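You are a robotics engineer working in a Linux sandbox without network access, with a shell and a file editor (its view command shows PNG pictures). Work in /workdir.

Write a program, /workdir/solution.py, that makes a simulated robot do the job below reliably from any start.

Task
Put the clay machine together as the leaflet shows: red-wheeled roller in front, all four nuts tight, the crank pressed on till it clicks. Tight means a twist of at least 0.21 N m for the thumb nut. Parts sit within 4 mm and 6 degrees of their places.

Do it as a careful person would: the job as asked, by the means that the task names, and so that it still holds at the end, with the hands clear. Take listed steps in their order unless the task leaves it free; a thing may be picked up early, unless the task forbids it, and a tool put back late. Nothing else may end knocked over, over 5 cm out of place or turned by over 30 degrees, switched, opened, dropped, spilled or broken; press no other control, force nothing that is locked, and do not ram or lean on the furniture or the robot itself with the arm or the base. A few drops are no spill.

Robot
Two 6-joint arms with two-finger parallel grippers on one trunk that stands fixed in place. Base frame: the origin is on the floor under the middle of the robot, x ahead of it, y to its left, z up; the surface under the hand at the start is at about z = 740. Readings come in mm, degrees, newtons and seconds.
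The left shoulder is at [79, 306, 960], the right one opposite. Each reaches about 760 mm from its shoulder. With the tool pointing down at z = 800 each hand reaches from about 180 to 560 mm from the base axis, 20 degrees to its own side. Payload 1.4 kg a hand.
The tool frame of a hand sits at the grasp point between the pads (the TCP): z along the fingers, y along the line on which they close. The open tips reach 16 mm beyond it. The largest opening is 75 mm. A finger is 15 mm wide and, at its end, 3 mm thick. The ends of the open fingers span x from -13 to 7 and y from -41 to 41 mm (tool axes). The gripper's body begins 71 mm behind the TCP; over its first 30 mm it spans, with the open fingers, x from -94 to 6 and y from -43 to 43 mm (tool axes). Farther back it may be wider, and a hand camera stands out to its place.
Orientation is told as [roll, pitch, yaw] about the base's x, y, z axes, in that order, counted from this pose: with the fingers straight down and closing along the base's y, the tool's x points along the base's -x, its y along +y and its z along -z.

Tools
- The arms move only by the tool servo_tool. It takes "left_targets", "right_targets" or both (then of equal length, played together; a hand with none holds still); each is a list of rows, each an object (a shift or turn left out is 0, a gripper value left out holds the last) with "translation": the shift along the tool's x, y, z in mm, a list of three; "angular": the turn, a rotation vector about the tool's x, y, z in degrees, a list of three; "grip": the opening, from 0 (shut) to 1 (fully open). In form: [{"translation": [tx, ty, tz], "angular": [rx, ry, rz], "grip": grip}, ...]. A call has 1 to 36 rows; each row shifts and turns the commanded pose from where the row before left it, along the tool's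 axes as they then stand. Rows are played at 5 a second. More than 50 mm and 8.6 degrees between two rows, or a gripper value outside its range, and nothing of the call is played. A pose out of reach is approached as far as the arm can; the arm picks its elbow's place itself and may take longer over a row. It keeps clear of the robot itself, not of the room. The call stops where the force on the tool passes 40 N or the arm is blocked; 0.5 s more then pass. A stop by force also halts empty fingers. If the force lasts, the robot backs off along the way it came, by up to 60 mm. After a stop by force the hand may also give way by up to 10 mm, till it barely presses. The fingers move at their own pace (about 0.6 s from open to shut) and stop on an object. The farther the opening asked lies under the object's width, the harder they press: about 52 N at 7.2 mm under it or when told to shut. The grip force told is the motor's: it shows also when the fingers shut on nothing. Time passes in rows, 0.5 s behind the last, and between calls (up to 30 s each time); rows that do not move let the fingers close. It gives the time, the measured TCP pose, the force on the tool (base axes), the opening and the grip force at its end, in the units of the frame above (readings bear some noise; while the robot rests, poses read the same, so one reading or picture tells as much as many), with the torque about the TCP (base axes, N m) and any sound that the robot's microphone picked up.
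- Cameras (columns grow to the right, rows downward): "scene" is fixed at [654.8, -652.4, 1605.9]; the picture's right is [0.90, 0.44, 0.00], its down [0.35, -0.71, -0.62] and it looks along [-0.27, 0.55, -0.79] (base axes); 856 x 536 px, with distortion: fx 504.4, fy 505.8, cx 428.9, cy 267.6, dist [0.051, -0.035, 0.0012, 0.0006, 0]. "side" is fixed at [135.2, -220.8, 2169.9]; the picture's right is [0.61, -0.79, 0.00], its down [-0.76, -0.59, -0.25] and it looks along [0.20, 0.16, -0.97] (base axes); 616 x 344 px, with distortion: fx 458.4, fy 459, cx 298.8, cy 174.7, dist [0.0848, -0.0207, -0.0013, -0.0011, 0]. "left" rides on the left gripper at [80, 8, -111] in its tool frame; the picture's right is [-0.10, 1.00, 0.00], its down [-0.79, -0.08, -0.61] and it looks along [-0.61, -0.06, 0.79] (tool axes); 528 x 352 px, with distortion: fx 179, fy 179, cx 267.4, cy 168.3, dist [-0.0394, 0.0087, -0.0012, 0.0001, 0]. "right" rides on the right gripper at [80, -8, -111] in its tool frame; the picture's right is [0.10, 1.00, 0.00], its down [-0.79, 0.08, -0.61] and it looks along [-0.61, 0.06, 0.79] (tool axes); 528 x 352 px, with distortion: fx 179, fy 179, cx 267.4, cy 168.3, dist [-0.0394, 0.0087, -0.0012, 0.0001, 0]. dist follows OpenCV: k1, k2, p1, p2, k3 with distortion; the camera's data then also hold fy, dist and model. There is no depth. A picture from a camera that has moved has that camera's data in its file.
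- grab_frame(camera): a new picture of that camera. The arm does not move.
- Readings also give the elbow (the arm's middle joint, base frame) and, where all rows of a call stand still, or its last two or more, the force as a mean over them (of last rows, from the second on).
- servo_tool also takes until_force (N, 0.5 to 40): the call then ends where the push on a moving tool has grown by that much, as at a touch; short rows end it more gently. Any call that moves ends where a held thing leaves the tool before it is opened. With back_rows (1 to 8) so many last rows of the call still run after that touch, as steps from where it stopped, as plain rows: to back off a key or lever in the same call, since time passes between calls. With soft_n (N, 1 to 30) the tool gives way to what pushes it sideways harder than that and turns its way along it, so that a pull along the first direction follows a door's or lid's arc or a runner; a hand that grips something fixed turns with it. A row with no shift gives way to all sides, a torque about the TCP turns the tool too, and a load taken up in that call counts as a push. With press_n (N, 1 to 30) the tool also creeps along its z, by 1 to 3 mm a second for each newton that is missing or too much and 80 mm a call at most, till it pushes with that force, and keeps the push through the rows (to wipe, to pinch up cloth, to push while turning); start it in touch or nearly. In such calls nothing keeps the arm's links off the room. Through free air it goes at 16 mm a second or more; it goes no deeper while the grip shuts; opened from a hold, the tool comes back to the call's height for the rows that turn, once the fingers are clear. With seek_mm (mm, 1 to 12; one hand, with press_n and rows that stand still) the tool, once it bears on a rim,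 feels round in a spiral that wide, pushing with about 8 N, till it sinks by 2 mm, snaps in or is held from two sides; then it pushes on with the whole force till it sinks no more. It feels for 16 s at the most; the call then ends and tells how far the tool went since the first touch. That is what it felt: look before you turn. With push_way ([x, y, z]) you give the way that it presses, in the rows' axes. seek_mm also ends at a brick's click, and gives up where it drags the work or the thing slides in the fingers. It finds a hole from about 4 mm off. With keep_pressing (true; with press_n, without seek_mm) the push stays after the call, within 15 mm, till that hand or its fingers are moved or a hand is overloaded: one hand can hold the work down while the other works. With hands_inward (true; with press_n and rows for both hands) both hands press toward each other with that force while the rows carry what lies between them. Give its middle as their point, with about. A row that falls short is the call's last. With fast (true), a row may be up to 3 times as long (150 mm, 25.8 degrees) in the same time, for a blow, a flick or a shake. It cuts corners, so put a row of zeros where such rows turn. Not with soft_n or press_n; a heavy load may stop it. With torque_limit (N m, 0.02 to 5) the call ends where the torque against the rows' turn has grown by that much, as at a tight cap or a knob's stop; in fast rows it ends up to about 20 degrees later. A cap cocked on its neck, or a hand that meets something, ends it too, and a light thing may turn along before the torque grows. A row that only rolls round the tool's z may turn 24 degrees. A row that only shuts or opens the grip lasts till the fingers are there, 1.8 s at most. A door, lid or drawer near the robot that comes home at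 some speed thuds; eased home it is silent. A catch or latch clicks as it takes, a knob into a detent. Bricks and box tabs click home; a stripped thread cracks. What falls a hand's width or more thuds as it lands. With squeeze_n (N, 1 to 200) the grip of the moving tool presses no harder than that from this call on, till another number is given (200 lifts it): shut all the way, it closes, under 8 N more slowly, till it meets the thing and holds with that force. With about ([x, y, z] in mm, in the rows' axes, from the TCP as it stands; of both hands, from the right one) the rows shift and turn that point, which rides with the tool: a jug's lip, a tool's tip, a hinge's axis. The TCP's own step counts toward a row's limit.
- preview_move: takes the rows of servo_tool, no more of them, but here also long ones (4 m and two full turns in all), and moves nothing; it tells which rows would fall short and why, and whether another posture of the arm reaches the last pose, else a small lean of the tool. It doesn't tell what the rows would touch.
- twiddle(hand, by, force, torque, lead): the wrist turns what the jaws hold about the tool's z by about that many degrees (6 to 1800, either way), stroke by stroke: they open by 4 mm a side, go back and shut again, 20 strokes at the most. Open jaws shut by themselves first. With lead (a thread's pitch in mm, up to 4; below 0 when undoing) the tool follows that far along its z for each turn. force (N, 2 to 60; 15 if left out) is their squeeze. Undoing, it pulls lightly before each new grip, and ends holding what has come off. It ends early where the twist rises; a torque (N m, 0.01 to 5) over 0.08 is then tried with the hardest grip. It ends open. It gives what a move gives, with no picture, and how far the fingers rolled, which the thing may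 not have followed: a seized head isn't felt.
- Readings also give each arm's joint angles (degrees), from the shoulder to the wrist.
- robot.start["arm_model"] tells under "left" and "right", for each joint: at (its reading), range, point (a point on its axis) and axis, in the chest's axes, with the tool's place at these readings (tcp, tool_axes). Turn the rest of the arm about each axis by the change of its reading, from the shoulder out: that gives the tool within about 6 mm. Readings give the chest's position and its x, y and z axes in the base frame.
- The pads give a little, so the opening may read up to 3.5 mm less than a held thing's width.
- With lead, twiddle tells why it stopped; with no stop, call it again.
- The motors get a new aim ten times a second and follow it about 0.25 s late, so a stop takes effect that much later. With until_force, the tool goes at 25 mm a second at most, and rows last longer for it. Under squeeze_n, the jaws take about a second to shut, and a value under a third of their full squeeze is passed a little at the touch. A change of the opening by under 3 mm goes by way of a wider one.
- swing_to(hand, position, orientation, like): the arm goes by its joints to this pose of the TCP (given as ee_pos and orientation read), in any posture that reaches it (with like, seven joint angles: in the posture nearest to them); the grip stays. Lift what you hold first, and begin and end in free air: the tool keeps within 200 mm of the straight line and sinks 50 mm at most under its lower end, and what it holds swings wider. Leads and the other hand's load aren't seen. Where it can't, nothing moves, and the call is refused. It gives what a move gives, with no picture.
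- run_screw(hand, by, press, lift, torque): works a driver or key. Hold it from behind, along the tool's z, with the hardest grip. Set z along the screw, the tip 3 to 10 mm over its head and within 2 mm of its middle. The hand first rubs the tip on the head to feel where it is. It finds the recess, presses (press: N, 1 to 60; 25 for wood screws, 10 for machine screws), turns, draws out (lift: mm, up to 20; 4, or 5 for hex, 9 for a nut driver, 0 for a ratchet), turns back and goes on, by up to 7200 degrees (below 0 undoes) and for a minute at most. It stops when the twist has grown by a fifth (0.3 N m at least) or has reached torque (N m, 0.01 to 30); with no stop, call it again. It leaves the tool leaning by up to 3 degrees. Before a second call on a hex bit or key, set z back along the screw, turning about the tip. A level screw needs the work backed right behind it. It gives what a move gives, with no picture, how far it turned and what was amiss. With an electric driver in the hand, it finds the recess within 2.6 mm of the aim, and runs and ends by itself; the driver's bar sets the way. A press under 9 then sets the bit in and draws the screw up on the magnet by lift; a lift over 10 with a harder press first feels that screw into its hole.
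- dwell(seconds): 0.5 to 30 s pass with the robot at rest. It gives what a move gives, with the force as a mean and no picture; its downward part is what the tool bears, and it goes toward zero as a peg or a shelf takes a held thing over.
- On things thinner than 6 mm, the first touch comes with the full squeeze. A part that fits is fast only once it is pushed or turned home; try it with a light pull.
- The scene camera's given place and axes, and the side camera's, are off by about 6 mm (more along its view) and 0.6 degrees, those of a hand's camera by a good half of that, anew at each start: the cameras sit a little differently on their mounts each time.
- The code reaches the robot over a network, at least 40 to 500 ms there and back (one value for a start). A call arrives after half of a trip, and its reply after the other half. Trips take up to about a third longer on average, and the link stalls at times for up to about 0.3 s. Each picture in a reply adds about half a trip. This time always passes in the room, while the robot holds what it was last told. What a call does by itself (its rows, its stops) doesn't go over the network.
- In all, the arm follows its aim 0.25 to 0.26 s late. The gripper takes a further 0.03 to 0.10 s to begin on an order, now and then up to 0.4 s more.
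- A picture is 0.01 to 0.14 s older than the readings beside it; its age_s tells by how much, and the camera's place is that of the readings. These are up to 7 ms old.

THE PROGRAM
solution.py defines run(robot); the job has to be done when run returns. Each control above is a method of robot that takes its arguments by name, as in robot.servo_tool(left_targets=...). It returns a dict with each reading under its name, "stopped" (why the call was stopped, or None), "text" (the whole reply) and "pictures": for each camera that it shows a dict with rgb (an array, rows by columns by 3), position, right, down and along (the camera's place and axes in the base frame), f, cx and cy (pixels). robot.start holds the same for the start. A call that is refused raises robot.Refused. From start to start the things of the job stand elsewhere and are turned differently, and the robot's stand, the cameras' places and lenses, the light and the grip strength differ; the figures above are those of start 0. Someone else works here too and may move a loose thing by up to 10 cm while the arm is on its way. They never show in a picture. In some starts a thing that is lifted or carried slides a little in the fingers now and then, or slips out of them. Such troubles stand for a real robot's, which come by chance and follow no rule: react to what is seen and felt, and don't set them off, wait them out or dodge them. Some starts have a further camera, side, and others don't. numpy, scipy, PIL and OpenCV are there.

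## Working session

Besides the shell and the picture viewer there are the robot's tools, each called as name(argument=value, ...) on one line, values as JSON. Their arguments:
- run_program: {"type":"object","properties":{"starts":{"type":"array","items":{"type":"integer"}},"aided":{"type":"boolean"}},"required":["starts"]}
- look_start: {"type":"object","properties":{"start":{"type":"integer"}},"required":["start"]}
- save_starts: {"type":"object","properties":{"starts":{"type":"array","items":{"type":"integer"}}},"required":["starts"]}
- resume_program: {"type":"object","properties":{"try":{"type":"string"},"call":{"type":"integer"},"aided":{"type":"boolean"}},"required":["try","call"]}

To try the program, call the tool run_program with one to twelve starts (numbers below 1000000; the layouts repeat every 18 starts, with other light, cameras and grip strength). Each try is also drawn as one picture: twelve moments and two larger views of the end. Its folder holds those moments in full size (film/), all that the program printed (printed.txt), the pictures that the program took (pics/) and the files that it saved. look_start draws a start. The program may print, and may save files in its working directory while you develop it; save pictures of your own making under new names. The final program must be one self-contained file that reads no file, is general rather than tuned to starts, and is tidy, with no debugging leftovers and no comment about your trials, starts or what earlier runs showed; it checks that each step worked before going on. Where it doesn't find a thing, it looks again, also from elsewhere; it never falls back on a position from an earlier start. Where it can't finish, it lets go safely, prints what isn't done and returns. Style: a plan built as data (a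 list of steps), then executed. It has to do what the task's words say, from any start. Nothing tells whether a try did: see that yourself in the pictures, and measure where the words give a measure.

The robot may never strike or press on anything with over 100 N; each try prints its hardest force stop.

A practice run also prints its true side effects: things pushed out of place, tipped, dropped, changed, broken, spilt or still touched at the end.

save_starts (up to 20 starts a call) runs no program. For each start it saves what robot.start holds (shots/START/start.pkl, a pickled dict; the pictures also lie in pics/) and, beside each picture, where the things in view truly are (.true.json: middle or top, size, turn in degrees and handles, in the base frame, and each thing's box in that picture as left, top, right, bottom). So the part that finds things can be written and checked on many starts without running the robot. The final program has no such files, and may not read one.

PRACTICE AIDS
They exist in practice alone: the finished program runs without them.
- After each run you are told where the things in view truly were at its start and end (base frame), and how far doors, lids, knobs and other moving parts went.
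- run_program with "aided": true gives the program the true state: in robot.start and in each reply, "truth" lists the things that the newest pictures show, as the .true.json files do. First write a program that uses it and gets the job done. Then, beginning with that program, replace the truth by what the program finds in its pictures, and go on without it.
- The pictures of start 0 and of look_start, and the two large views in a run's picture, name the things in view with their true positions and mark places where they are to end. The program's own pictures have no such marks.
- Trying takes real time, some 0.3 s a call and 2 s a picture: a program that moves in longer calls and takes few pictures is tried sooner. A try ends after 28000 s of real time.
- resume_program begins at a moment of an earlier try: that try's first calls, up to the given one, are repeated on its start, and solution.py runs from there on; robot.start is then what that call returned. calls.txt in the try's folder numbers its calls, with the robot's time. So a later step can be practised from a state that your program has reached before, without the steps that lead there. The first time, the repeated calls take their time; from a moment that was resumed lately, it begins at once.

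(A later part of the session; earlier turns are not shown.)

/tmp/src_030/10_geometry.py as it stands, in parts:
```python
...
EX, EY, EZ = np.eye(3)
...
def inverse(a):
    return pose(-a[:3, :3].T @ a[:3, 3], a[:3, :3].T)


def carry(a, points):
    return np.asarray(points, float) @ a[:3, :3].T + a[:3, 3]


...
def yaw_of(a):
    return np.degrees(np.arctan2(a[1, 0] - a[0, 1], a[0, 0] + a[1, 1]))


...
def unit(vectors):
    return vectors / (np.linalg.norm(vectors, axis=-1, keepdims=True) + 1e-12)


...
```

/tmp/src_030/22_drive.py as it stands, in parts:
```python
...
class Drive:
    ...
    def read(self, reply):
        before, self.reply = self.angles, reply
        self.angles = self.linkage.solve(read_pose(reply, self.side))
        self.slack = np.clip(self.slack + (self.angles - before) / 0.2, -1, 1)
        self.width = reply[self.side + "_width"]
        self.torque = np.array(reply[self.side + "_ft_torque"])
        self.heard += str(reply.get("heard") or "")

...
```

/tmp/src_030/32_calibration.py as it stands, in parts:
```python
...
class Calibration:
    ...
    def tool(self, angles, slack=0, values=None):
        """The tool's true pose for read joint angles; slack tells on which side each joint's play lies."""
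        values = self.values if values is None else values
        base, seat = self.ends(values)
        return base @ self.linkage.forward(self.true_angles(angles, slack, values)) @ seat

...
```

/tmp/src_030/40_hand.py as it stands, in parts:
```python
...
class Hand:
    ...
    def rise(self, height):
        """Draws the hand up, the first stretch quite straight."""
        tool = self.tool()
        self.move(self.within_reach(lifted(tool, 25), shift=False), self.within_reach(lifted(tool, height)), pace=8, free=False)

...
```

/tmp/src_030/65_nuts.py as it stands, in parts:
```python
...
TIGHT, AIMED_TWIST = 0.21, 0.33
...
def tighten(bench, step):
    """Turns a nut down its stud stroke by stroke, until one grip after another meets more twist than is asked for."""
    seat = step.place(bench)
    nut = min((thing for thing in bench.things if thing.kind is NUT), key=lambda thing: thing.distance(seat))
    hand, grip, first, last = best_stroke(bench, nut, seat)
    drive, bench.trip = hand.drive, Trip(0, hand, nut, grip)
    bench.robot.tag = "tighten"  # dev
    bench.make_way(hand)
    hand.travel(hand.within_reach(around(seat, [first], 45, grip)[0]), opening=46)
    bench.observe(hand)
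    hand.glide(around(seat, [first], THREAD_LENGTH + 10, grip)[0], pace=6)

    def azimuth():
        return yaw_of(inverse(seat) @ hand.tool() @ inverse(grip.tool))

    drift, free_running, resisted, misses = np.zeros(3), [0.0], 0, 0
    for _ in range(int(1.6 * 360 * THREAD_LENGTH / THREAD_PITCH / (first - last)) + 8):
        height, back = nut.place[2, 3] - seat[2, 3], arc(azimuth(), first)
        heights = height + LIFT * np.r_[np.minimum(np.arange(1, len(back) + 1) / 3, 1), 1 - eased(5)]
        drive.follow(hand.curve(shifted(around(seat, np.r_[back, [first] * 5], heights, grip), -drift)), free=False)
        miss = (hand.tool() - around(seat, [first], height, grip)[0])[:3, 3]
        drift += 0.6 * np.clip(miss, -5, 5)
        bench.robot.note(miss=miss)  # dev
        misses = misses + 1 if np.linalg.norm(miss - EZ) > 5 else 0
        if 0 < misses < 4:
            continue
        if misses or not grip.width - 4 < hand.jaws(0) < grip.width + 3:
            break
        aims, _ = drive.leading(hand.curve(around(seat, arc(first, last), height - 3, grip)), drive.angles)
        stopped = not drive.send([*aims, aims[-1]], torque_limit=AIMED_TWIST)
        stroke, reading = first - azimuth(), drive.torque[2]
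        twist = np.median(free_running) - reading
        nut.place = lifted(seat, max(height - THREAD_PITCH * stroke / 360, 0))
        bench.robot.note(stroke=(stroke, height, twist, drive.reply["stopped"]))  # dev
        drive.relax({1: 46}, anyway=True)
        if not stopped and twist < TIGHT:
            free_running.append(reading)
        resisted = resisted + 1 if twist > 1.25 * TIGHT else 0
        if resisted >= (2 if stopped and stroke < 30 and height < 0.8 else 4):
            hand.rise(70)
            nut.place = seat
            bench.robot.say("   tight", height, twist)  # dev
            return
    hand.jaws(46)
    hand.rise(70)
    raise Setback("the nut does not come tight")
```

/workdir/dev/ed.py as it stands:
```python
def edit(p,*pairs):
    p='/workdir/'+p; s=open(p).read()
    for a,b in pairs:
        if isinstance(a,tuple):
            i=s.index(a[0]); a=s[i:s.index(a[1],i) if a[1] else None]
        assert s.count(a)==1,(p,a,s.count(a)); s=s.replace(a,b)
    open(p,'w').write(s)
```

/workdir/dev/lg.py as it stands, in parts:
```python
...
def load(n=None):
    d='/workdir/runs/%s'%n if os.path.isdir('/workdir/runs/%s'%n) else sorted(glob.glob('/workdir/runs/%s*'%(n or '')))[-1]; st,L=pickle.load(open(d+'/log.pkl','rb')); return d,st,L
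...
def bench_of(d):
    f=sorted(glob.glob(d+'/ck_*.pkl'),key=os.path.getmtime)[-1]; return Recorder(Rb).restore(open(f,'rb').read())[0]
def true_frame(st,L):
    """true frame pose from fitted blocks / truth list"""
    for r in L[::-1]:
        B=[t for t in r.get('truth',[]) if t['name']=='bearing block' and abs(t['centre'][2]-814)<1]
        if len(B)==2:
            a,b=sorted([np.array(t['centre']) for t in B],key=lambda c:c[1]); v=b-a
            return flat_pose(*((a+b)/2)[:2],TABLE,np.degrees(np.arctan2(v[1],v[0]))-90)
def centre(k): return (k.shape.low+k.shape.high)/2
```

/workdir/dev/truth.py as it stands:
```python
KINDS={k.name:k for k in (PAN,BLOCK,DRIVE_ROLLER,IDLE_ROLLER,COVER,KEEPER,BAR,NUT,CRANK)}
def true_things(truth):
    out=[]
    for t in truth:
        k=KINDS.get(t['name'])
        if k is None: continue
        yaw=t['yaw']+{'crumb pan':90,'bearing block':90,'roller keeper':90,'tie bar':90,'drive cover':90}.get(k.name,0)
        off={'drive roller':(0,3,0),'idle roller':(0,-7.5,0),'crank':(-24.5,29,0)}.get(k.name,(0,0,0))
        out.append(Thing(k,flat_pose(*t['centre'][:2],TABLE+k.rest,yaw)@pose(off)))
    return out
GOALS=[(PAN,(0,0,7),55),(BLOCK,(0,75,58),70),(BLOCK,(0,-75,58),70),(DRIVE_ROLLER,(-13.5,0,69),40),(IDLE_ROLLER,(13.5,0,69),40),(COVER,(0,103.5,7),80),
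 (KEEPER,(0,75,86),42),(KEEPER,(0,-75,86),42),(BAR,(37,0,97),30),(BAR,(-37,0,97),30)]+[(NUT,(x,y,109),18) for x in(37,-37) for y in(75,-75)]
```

```bash
cd /workdir; python - <<'E'
exec(open('/workdir/dev/ed.py').read())
edit('src/65_nuts.py',
('drift += 0.6 * np.clip(miss, -5, 5)','drift += 0.35 * np.clip(miss - EZ, -6, 6)'),
('if 0 < misses < 4:','if 0 < misses < 6:'),
('np.zeros(3), [0.0], 0, 0','np.zeros(3), [0.0], [], 0'),
('range(int(1.6 * 360','range(int(2 * 360'),
(('        resisted = resisted + 1','            hand.rise(70)'),
'''        resisted = [*resisted, twist] if stopped or twist > 1.25 * TIGHT else []
        plainly = stopped and stroke < 30 and height < 0.8 and max(resisted) > 2 * TIGHT
        if sum(met > 1.25 * TIGHT for met in resisted) >= (2 if plainly else 4):
'''),
('until one grip after another meets more twist than is asked for','until grip after grip meets more twist than is asked for'))
E
grep -n "keeper" runs/030_start205/said.txt | cut -c1-150 | head; cat > dev/touch.py <<'E'
# python dev/touch.py GLOB : touches per insertion
exec(open('/workdir/dev/lg.py').read())
for d in sorted(glob.glob('runs/'+sys.argv[1])):
    st,L=pickle.load(open(d+'/log.pkl','rb')); out=[]; n=0; tag=''
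    for r in L+[dict(tag='')]:
        if r['tag']!=tag:
            if n: out.append('%s%d'%(tag.split()[-1][:2],n))
            n=0; tag=r['tag']
        n+='touch' in r
    print(d[-3:],*out)
E
python dev/touch.py '030*'
```

```text
15:[187] set the left roller keeper on left cost 0.2 az 0 pitch 30.0 [0. 0. 0.] None
17:[228] set the right roller keeper on left cost 5.6 az 180 pitch 52.5 [0. 0. 0.] None
18:[279] SETBACK set the right roller keeper on the roller keeper does not go in
19:[287] set the right roller keeper on left cost 3.2 az 0 pitch 52.5 [0. 0. 0.] None
20:[344] SETBACK set the right roller keeper on the roller keeper does not go in
21:[352] set the right roller keeper on left cost 4.5 az 0 pitch 52.5 [0. 0. 0.] None
52:[1023]    over roller keeper 0.75 55 [-0.84 -0.19 -1.17 -0.06 -0.12  0.2 ]
54:[1023]    over roller keeper 0.65 57 [-0.58 -1.01 -2.01  0.08  0.65  0.18]
67:[1026]    over roller keeper 0.57 71 [ 0.18  1.26  0.81  0.49  1.46 -0.17]
69:[1026]    over roller keeper 0.67 73 [ 0.04 -0.21  1.16  0.21  0.41  0.2 ]
200 pa2 bl1 bl2 ro2 ro2 co1 ke1 ke2 ba2 ba1 nu2 nu2 nu2 nu1 cr1
201 pa2 bl1 bl2 ro2 ro2 co1 ke1 ke1 ba1 ba1 nu1 nu1 nu1 nu3 cr15
203 pa2 bl1 bl2 ro2 ro2 co1 ke2 ke2 ba2 ba1 nu1 nu1 nu1 nu2 cr1
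204 pa7 bl2 bl2 ro2 ro2 co1 ke5 ke1 ba1 ba1 nu1 nu1 nu1 nu4 cr8
205 pa2 bl2 bl1 ro2 ro2 co5 ke3 ke24 ke25 ke11 ba1 ba1 nu1 nu2 nu10 nu6 cr5
206 pa2 bl6 bl2 ro2 ro2 co1 ke1 ke1 ba2 ba1 nu2 nu2 nu2 nu1 cr6
207 pa2 bl3 bl1 ro2 ro2 co1 ke4 ke4 ba2 ba3 nu2 nu1 nu1 nu1 cr22
208 pa2 bl1 bl2 ro2 ro2 co1 ke3 ke2 ba4 ba14 nu1 nu1 nu1 nu2 cr1
210 pa2 bl3 bl3 ro2 ro2 co1 ke1 ke3 ba1 ba1 nu1 nu1 nu1 nu2 cr3
213 pa2 bl1 bl2 ro2 ro2 co1 ke2 ke12 ba2 ba1 nu8 nu1 nu1 nu1 cr3
214 pa2 bl1 bl2 ro2 ro2 co1 ke1 ke2 ba1 ba1 nu1 nu1 nu2 nu2 cr1
215 pa2 bl2 bl1 ro2 ro2 co1 ke4 ke1 ba1 ba1 nu3 nu2 nu2 nu2 cr6
```

```bash
cd /workdir; cat > dev/tch.py <<'E'
# python dev/tch.py RUN A B
exec(open('/workdir/dev/lg.py').read())
d,st,L=load(sys.argv[1]); F=true_frame(st,L); b=bench_of(d); out=[]
for r in L[int(sys.argv[2]):int(sys.argv[3])]:
    if 'touch' in r: out.append('(%s)%.1f'%(' '.join('%.1f'%x for x in r['touch'][1]),r['touch'][2]))
    if 'load' in r:
        k=KINDS[r['load'][0]]; P=inverse(b.frame.place)@r['camera']@r['mount']@r['load'][3]; c=carry(P,centre(k))
        t=[t for t in r.get('truth',[]) if t['name']==k.name]; t=min(t,key=lambda t:np.linalg.norm(carry(inverse(F),t['centre'])-c)) if t else None
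        out.append('\n %d %.2f/%d fr %.2f err %s yaw %.1f true %s tilt %s;'%(r['n'],r['load'][1],r['load'][2],r['frame'][0],t and (c-carry(inverse(F),t['centre'])).round(1),yaw_of(P),t and t['yaw'],t and t['tilt']))
print(*out)
E
python dev/tch.py 030_start205 228 380 | cut -c1-230; python dev/tch.py 030_start205 150 180 | cut -c1-260;  python dev/tch.py 030_start204 28 50 | cut -c1-260
```

```text
 242 0.55/79 fr 0.55 err [-9.6  0.2  3.6] yaw -179.8 true -90.0 tilt 4; (5.0 -5.0 5.5)0.1 (6.0 -3.7 5.1)0.5 (5.5 -1.8 5.0)0.3 (5.0 -2.3 5.0)0.3 
 248 0.47/85 fr 0.59 err [-10.6   0.2   2. ] yaw -179.7 true -90.0 tilt 6; (3.9 -1.2 4.2)-0.0 (5.2 -0.4 4.0)0.6 (0.8 0.5 4.4)-0.3 (1.2 -0.7 4.8)0.1 
 254 0.45/76 fr 0.56 err [-10.6   0.5   2.8] yaw -179.7 true -90.0 tilt 6; (-0.2 1.5 5.4)0.3 (-0.6 -0.9 5.8)-0.1 (-4.0 -0.5 5.8)-0.1 (-3.1 -1.1 5.4)-0.4 
 260 0.47/78 fr 0.58 err [-10.2   0.    3.8] yaw 179.3 true -91.0 tilt 7; (-4.2 -1.1 5.7)-0.4 (-4.4 1.4 5.2)-0.2 (-2.9 -0.9 5.3)-0.4 (-2.8 1.3 4.9)-0.1 
 266 0.51/82 fr 0.55 err [-11.7  -0.9   3.4] yaw -179.9 true -90.0 tilt 6; (-2.0 -1.2 5.0)-0.3 (1.2 -0.5 4.9)0.1 (0.5 0.6 5.1)0.2 (-0.9 0.9 4.7)0.1 
 272 0.50/92 fr 0.55 err [-11.4  -1.2   0.4] yaw -179.1 true -90.0 tilt 7; (1.7 -1.0 3.1)-0.1 (3.7 2.0 2.3)0.4 (1.1 1.4 2.1)-0.4 (2.2 -1.4 2.8)-0.3 
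 278 0.54/87 fr 0.56 err [-10.5  -0.8  -0. ] yaw 179.0 true -91.0 tilt 6; 
 283 0.44/87 fr 0.41 err [-2.1  8.2 -2.3] yaw 112.7 true -157.0 tilt 4; 
 298 0.57/53 fr 0.55 err [-7.1 -0.1  0.9] yaw -0.2 true -90.0 tilt 1; (4.9 -3.1 3.9)0.4 (6.1 -3.9 4.3)-0.2 (6.8 -3.4 2.0)0.6 (5.2 -1.6 4.7)-0.1 
 304 0.52/57 fr 0.55 err [-7.5  0.3  0.1] yaw -0.0 true -90.0 tilt 3; (2.5 -0.8 4.9)0.3 (2.0 -0.5 4.9)-0.3 (0.1 0.5 3.8)0.2 (-7.4 0.7 -6.0)-0.7 (-7.2 1.0 -14.5)-0.7 
 311 0.51/52 fr 0.56 err [-6.4  0.7  0.8] yaw -0.3 true -90.0 tilt 2; (-4.3 1.6 3.7)0.1 (-7.4 0.9 -10.1)-0.1 
 315 0.53/53 fr 0.56 err [-8.1 -0.5  0.9] yaw -0.3 true -90.0 tilt 1; (-5.8 0.6 -9.9)-0.2 
 318 0.52/56 fr 0.56 err [-7.7  0.2  1.4] yaw -0.3 true -90.0 tilt 1; (-5.2 0.5 -9.0)-0.2 
 321 0.54/55 fr 0.54 err [-7.1  0.5  0.6] yaw -0.2 true -90.0 tilt 1; (3.4 -0.2 4.1)0.5 (1.9 -1.6 3.6)0.3 (2.3 -2.3 4.4)-0.3 (1.9 -0.5 4.6)0.5 
 327 0.55/61 fr 0.55 err [-6.6  0.7  0.7] yaw 0.5 true -89.0 tilt 3; (0.1 -0.1 4.2)0.0 (-1.7 -0.7 4.2)-0.5 (-2.3 3.5 3.6)0.7 (-6.8 2.3 -9.0)-0.6 
 333 0.54/57 fr 0.56 err [-6.8  1.1  0.8] yaw 0.0 true -90.0 tilt 1; (-6.7 0.5 -10.1)-0.5 
 336 0.49/61 fr 0.56 err [-6.5  1.2  1. ] yaw -0.9 true -91.0 tilt 1; (-0.4 1.1 3.9)0.4 (-6.7 1.6 -10.7)-0.2 
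 340 0.53/55 fr 0.58 err [-6.3  1.5  1.1] yaw 0.4 true -90.0 tilt 1; (-7.1 0.5 -10.8)-0.5 
 343 0.54/56 fr 0.57 err [-7.3 -0.2  0.7] yaw -1.1 true -91.0 tilt 1; 
 348 0.54/60 fr 0.37 err [-0.3  4.  -1.9] yaw -62.4 true -152.0 tilt 3; 
 366 0.45/51 fr 0.58 err [-6.2 -1.1  1.4] yaw 0.1 true -91.0 tilt 2; (4.2 -3.8 3.9)0.0 (5.1 -3.4 4.5)0.3 (5.5 -2.6 4.7)0.4 (4.8 -2.8 4.7)-0.3 
 372 0.51/51 fr 0.58 err [-5.   0.1  0.8] yaw -0.3 true -91.0 tilt 3; (2.4 -0.9 4.2)0.2 (2.0 0.4 4.3)-0.1 (-6.1 0.5 -6.2)-0.3 
 377 0.59/59 fr 0.58 err [-7.2  0.5 -6.6] yaw 1.9 true -91.0 tilt 1; (-5.4 0.1 -4.0)-0.4 (-4.0 -0.1 -11.5)-0.4

 166 0.78/171 fr 0.73 err [ 0.2 -1.9  0.8] yaw -0.1 true -90.0 tilt 3; (5.4 0.4 15.4)0.0 
 169 0.78/170 fr 0.72 err [ 2.6 -2.5  1.7] yaw -0.0 true -90.0 tilt 2; (4.2 -1.4 12.3)0.0 
 172 0.79/169 fr 0.73 err [ 1.3 -2.5  0.8] yaw 0.2 true -90.0 tilt 1; (2.0 -0.9 15.5)0.0 
 175 0.77/168 fr 0.71 err [ 2.  -2.3  0.9] yaw 0.2 true -90.0 tilt 0; (3.4 -0.7 13.9)0.0 
 178 0.78/169 fr 0.71 err [ 0.2 -3.   0.3] yaw 0.2 true -90.0 tilt 1; (0.6 0.1 -2.1)0.0

 50 0.61/92 fr 0.54 err [-0.5 -0.1 -0.3] yaw -0.4 true 90.0 tilt 0;
```

```bash
cd /workdir; cat > dev/perr.py <<'E'
# believed - true place of the held part at hover, by pitch
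exec(open('/workdir/dev/lg.py').read())
import collections
S=collections.defaultdict(list)
for d in sorted(glob.glob('runs/'+sys.argv[1])):
    st,L=pickle.load(open(d+'/log.pkl','rb')); F=true_frame(st,L); b=bench_of(d); tag=''
    if F is None: continue
    for r in L:
        if 'load' in r and r['tag'].startswith('set') and r['tag']!=tag:
            k=KINDS[r['load'][0]]; tool=r['camera']@r['mount']; P=inverse(b.frame.place)@tool@r['load'][3]; c=carry(P,centre(k))
            t=[carry(inverse(F),t['centre']) for t in r.get('truth',[]) if t['name']==k.name]
            if t:
                e=min((c-x for x in t),key=np.linalg.norm); T=inverse(b.frame.place)@tool; pitch=np.degrees(np.arccos(-T[2,2])); az=unit(np.cross(T[:3,1],EZ))
                if np.linalg.norm(e)<20: S[k.name[-6:],int(round(pitch/7.5))].append(round(float(e@az),1))
        if 'load' in r or not r['tag'].startswith('set'): tag=r['tag']
for k in sorted(S): v=np.array(S[k]); print(k[0],k[1]*7.5,len(v),'mean %.1f sd %.1f'%(v.mean(),v.std()),'ext',v.min(),v.max())
E
python dev/perr.py '0[23][90]_*' | grep -v "pan\|oller\|cover"
```

```text
Traceback (most recent call last):
  File "/workdir/dev/perr.py", line 6, in <module>
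    st,L=pickle.load(open(d+'/log.pkl','rb')); F=true_frame(st,L); b=bench_of(d); tag=''
                                                                     ~~~~~~~~^^^
  File "<string>", line 25, in bench_of
  File "<string>", line 30, in restore
  File "<string>", line 29, in persistent_load
KeyError: 'REST'
```

```bash
cd /workdir; sed -i "s|for d in sorted(glob.glob('runs/'+sys.argv\[1\])):|for d in sorted(x for a in sys.argv[1:] for x in glob.glob('runs/'+a)):|" dev/perr.py; python dev/perr.py '029*' '030*' | grep -v "pan\|oller\|cover"
```

```text
 block 22.5 14 mean 0.1 sd 0.7 ext -1.3 1.4
 block 30.0 16 mean 0.5 sd 1.1 ext -2.3 2.0
 block 37.5 7 mean 0.8 sd 1.5 ext -2.6 2.9
 block 45.0 5 mean 0.2 sd 1.0 ext -0.9 1.9
 block 52.5 2 mean 0.8 sd 0.9 ext -0.1 1.7
crank 22.5 19 mean 1.2 sd 1.1 ext -0.3 3.6
ie bar 15.0 3 mean -0.3 sd 0.2 ext -0.4 0.0
ie bar 22.5 9 mean 0.3 sd 0.6 ext -0.7 1.0
ie bar 30.0 5 mean 0.7 sd 0.5 ext -0.1 1.3
ie bar 37.5 9 mean -0.2 sd 0.6 ext -0.9 1.4
ie bar 45.0 13 mean -0.2 sd 2.3 ext -7.8 1.8
keeper 15.0 1 mean 0.2 sd 0.0 ext 0.2 0.2
keeper 22.5 14 mean -0.3 sd 0.6 ext -1.7 0.9
keeper 30.0 9 mean -0.0 sd 0.9 ext -1.9 1.3
keeper 37.5 6 mean 0.1 sd 1.3 ext -1.9 2.0
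keeper 45.0 5 mean -0.7 sd 1.5 ext -2.6 1.8
keeper 52.5 8 mean -3.7 sd 3.6 ext -9.6 0.9
mb nut 7.5 2 mean -0.9 sd 0.9 ext -1.8 0.0
mb nut 22.5 29 mean -0.9 sd 1.1 ext -3.4 1.3
mb nut 30.0 15 mean -0.3 sd 1.2 ext -2.0 3.1
mb nut 37.5 20 mean -0.2 sd 1.7 ext -4.7 2.0
mb nut 45.0 9 mean -0.2 sd 2.2 ext -3.3 3.5
mb nut 52.5 2 mean 1.2 sd 1.4 ext -0.2 2.7
```

```bash
cd /workdir; python - <<'E'
exec(open('/workdir/dev/lg.py').read())
for d in sorted(glob.glob('runs/029*')+glob.glob('runs/030*')):
    st,L=pickle.load(open(d+'/log.pkl','rb'))
    T=[r['touch'] for r in L if r['tag']=='set crank' and 'touch' in r]
    if T: print(d[-3:],len(T),'in at',T[-1][1].round(1),'first',T[0][1].round(1),' '.join('(%.1f %.1f %.0f)'%tuple(t[1]) for t in T[1:-1]) if len(T)>7 else '')
E
python dev/tch.py 030_start207 880 970 | grep err | tail -7 | cut -c1-90;python dev/tch.py 030_start205 150 180 >/dev/null; python - <<'E'
exec(open('/workdir/dev/lg.py').read())
d,st,L=load('030_start204')
for r in L[28:75]:
    if 'touch' in r or 'seen' in r: print(r['n'],r.get('touch',''),r.get('seen',''),[(t['centre'],t['tilt']) for t in r.get('truth',[]) if t['name']=='crumb pan'])
for d in sorted(glob.glob('runs/030*')):
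    st,L=pickle.load(open(d+'/log.pkl','rb'))
    print(d[-3:],[(r['touch'][0].round(0).tolist(),r['touch'][1].round(1).tolist()) for r in L if 'touch' in r and r['tag'] in('set crumb pan','set drive cover')][:3])
E
```

```text
108 1 in at [-0.5 -0.5 -9.8] first [-0.5 -0.5 -9.8] 
109 6 in at [ -0.7  -0.4 -17.5] first [ 2.1  1.2 -2.6] 
112 1 in at [ 0.1 -0.1 -9.3] first [ 0.1 -0.1 -9.3] 
119 6 in at [  1.3  -1.4 -16.2] first [ 0.3 -4.8 -2.1] 
120 1 in at [ 0.7 -0.2 -9. ] first [ 0.7 -0.2 -9. ] 
121 9 in at [ 2.1 -0.5 -8. ] first [ 0.1 -0.4 -3. ] (0.8 -1.2 -4) (-1.3 -1.3 -3) (-1.3 -0.3 -4) (0.5 1.9 -3) (0.2 1.0 -4) (-1.5 1.0 -3) (-1.2 -0.6 -4)
122 4 in at [  1.2   0.3 -16.4] first [ 3.5 -1.  -1.7] 
200 1 in at [ 0.3 -0.4 -7.3] first [ 0.3 -0.4 -7.3] 
201 15 in at [ 2.7 -1.3 -8.6] first [-0.4 -3.9 -1.6] (-1.0 -1.5 -2) (-0.6 -1.6 -2) (-0.5 -1.7 -2) (-0.5 -0.8 -2) (-0.2 -0.2 -2) (-0.1 0.1 -2) (1.2 -0.6 -1) (-1.5 -0.4 -2) (-1.1 0.5 -2) (-0.2 1.2 -2) (-0.3 1.8 -2) (-1.8 1.6 -2) (-1.4 0.8 -2)
203 1 in at [-0.4 -0.1 -9.4] first [-0.4 -0.1 -9.4] 
204 8 in at [  0.1   1.2 -14.6] first [-0.6 -2.9 -2.6] (0.6 -1.2 -3) (-1.2 -2.5 -3) (-0.9 -1.3 -3) (-0.9 -2.5 -3) (-1.4 -1.1 -3) (0.3 -0.2 -6)
205 5 in at [ 1.1 -0.4 -6.8] first [-1.7 -1.5 -1.9] 
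206 6 in at [  0.3   0.3 -15.6] first [-1.5 -1.8 -2.3] 
207 22 in at [  1.8   0.  -17.3] first [-2.4 -5.9 -2.3] (-2.7 -3.8 -3) (-0.8 -2.7 -3) (0.5 -1.3 -3) (-1.6 -3.0 -3) (-2.1 -2.4 -3) (1.3 2.5 -3) (1.7 2.4 -4) (2.1 1.3 -3) (1.3 1.1 -4) (1.1 1.4 -3) (0.9 1.2 -3) (-4.0 -3.3 -3) (-4.5 -2.4 -3) (-0.2 -0.2 -3) (-0.2 -0.2 -4) (-2.2 1.4 -3) (-1.7 1.5 -3) (0.1 1.0 -4) (0.4 1.0 -4) (3.0 0.1 -5)
208 1 in at [ 0.1 -0.4 -9.8] first [ 0.1 -0.4 -9.8] 
210 3 in at [ -0.   -0.7 -10.3] first [-1.8 -2.6 -2.3] 
213 3 in at [ 1.4 -0.4 -6.9] first [-1.7 -1.8 -2.1] 
214 1 in at [-0.1 -0.7 -9.9] first [-0.1 -0.7 -9.9] 
215 6 in at [  1.1   0.5 -16.9] first [-1.6 -2.1 -2.3] 
 938 0.53/73 fr 0.57 err [ 2.3  0.4 -0.3] yaw -0.6 true 0.0 tilt 90; (-2.4 -5.9 -2.3)-0.6 
 948 0.51/72 fr 0.57 err [ 2.7  0.  -0.9] yaw -0.8 true 0.0 tilt 88; (2.1 1.3 -2.8)0.5 (1.
 958 0.52/72 fr 0.56 err [ 2.6 -0.3 -0.7] yaw -1.1 true -1.0 tilt 89; (-2.2 1.4 -2.5)-0.3 
51 (array([0, 0]), array([ 0.24, -0.37,  0.63]), 0)  [([515.0, -111.0, 800.0], 0)]
57 (array([1., 0.]), array([-6.96,  0.27,  0.43]), 0)  [([509.0, -109.0, 760.0], 3)]
60  [-2.54 -0.61  2.04 -0.    0.11  0.  ] [([509.0, -109.0, 758.0], 0)]
70 (array([0, 0]), array([ 2.18,  6.2 , 10.72]), 0)  [([517.0, -102.0, 807.0], 5)]
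73 (array([0, 4]), array([1.17, 0.31, 1.29]), 0)  [([516.0, -107.0, 801.0], 4)]
200 [([0, 0], [0.2, -1.1, -2.9]), ([1.0, -0.0], [-7.4, -1.0, -1.0]), ([0, 0], [1.8, 0.0, -1.1])]
201 [([0, 0], [0.4, 1.7, -0.9]), ([-1.0, -1.0], [4.3, 4.6, -0.8]), ([0, 0], [0.4, 2.2, 2.3])]
203 [([0, 0], [-0.5, -0.7, -0.5]), ([-1.0, -0.0], [6.3, 2.9, 0.8]), ([0, 0], [0.3, 1.0, -3.5])]
204 [([0, 0], [0.2, -0.4, 0.6]), ([1.0, 0.0], [-7.0, 0.3, 0.4]), ([0, 0], [2.2, 6.2, 10.7])]
205 [([0, 0], [-0.9, 0.5, 2.2]), ([1.0, -0.0], [-6.6, -1.5, -1.1]), ([0, 0], [5.4, 0.4, 15.4])]
206 [([0, 0], [1.2, -1.1, 2.6]), ([1.0, -0.0], [-7.1, 0.3, 0.1]), ([0, 0], [-0.8, -0.0, -5.5])]
207 [([0, 0], [-0.1, -1.6, 0.4]), ([-1.0, 0.0], [6.9, 1.5, 0.9]), ([0, 0], [-1.3, 1.1, -1.2])]
208 [([0, 0], [-2.5, 0.9, -3.4]), ([-1.0, -0.0], [6.4, 1.3, -1.8]), ([0, 0], [-1.8, -0.9, -2.1])]
210 [([0, 0], [-0.5, 0.1, -0.3]), ([-1.0, 0.0], [6.9, -2.7, -0.0]), ([0, 0], [-1.3, 3.0, -4.6])]
213 [([0, 0], [-2.4, 2.0, -5.3]), ([-1.0, -0.0], [7.2, -0.1, -2.8]), ([0, 0], [2.3, -0.1, 6.4])]
214 [([0, 0], [4.0, -1.7, 4.0]), ([-1.0, -0.0], [6.9, 0.9, 2.7]), ([0, 0], [1.9, 1.8, -2.1])]
215 [([0, 0], [0.4, -2.0, 1.9]), ([-1.0, 0.0], [18.8, 2.8, 7.8]), ([0, 0], [-0.6, -1.4, -0.1])]
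```

```bash
cd /workdir; ls; wc -l src/*.py; cat dev/mk.sh
```

```text
dev
pics
runs
shots
solution.py
src
start0
v
     9 src/00_head.py
   215 src/10_geometry.py
    71 src/20_linkage.py
   112 src/22_drive.py
   121 src/25_shapes.py
    76 src/27_parts.py
   201 src/30_view.py
    77 src/32_calibration.py
   183 src/35_finding.py
   129 src/40_hand.py
   182 src/45_grasps.py
   260 src/50_bench.py
   300 src/60_handling.py
    99 src/65_nuts.py
    46 src/70_crank.py
   107 src/80_plan.py
  2188 total
#!/bin/bash
# [CK=path/ck_x.pkl] mk.sh [extra files]: dev build
cd /workdir; (for f in src/*.py; do cat $f; echo; echo; done; cat dev/truth.py "$@" dev/harness.py
[ -n "$CK" ] && python -c "import base64,zlib;print('CHECKPOINT=%r'%base64.b64encode(zlib.compress(open('$CK','rb').read())))") > solution.py; python -c "import ast;ast.parse(open('solution.py').read())"
```

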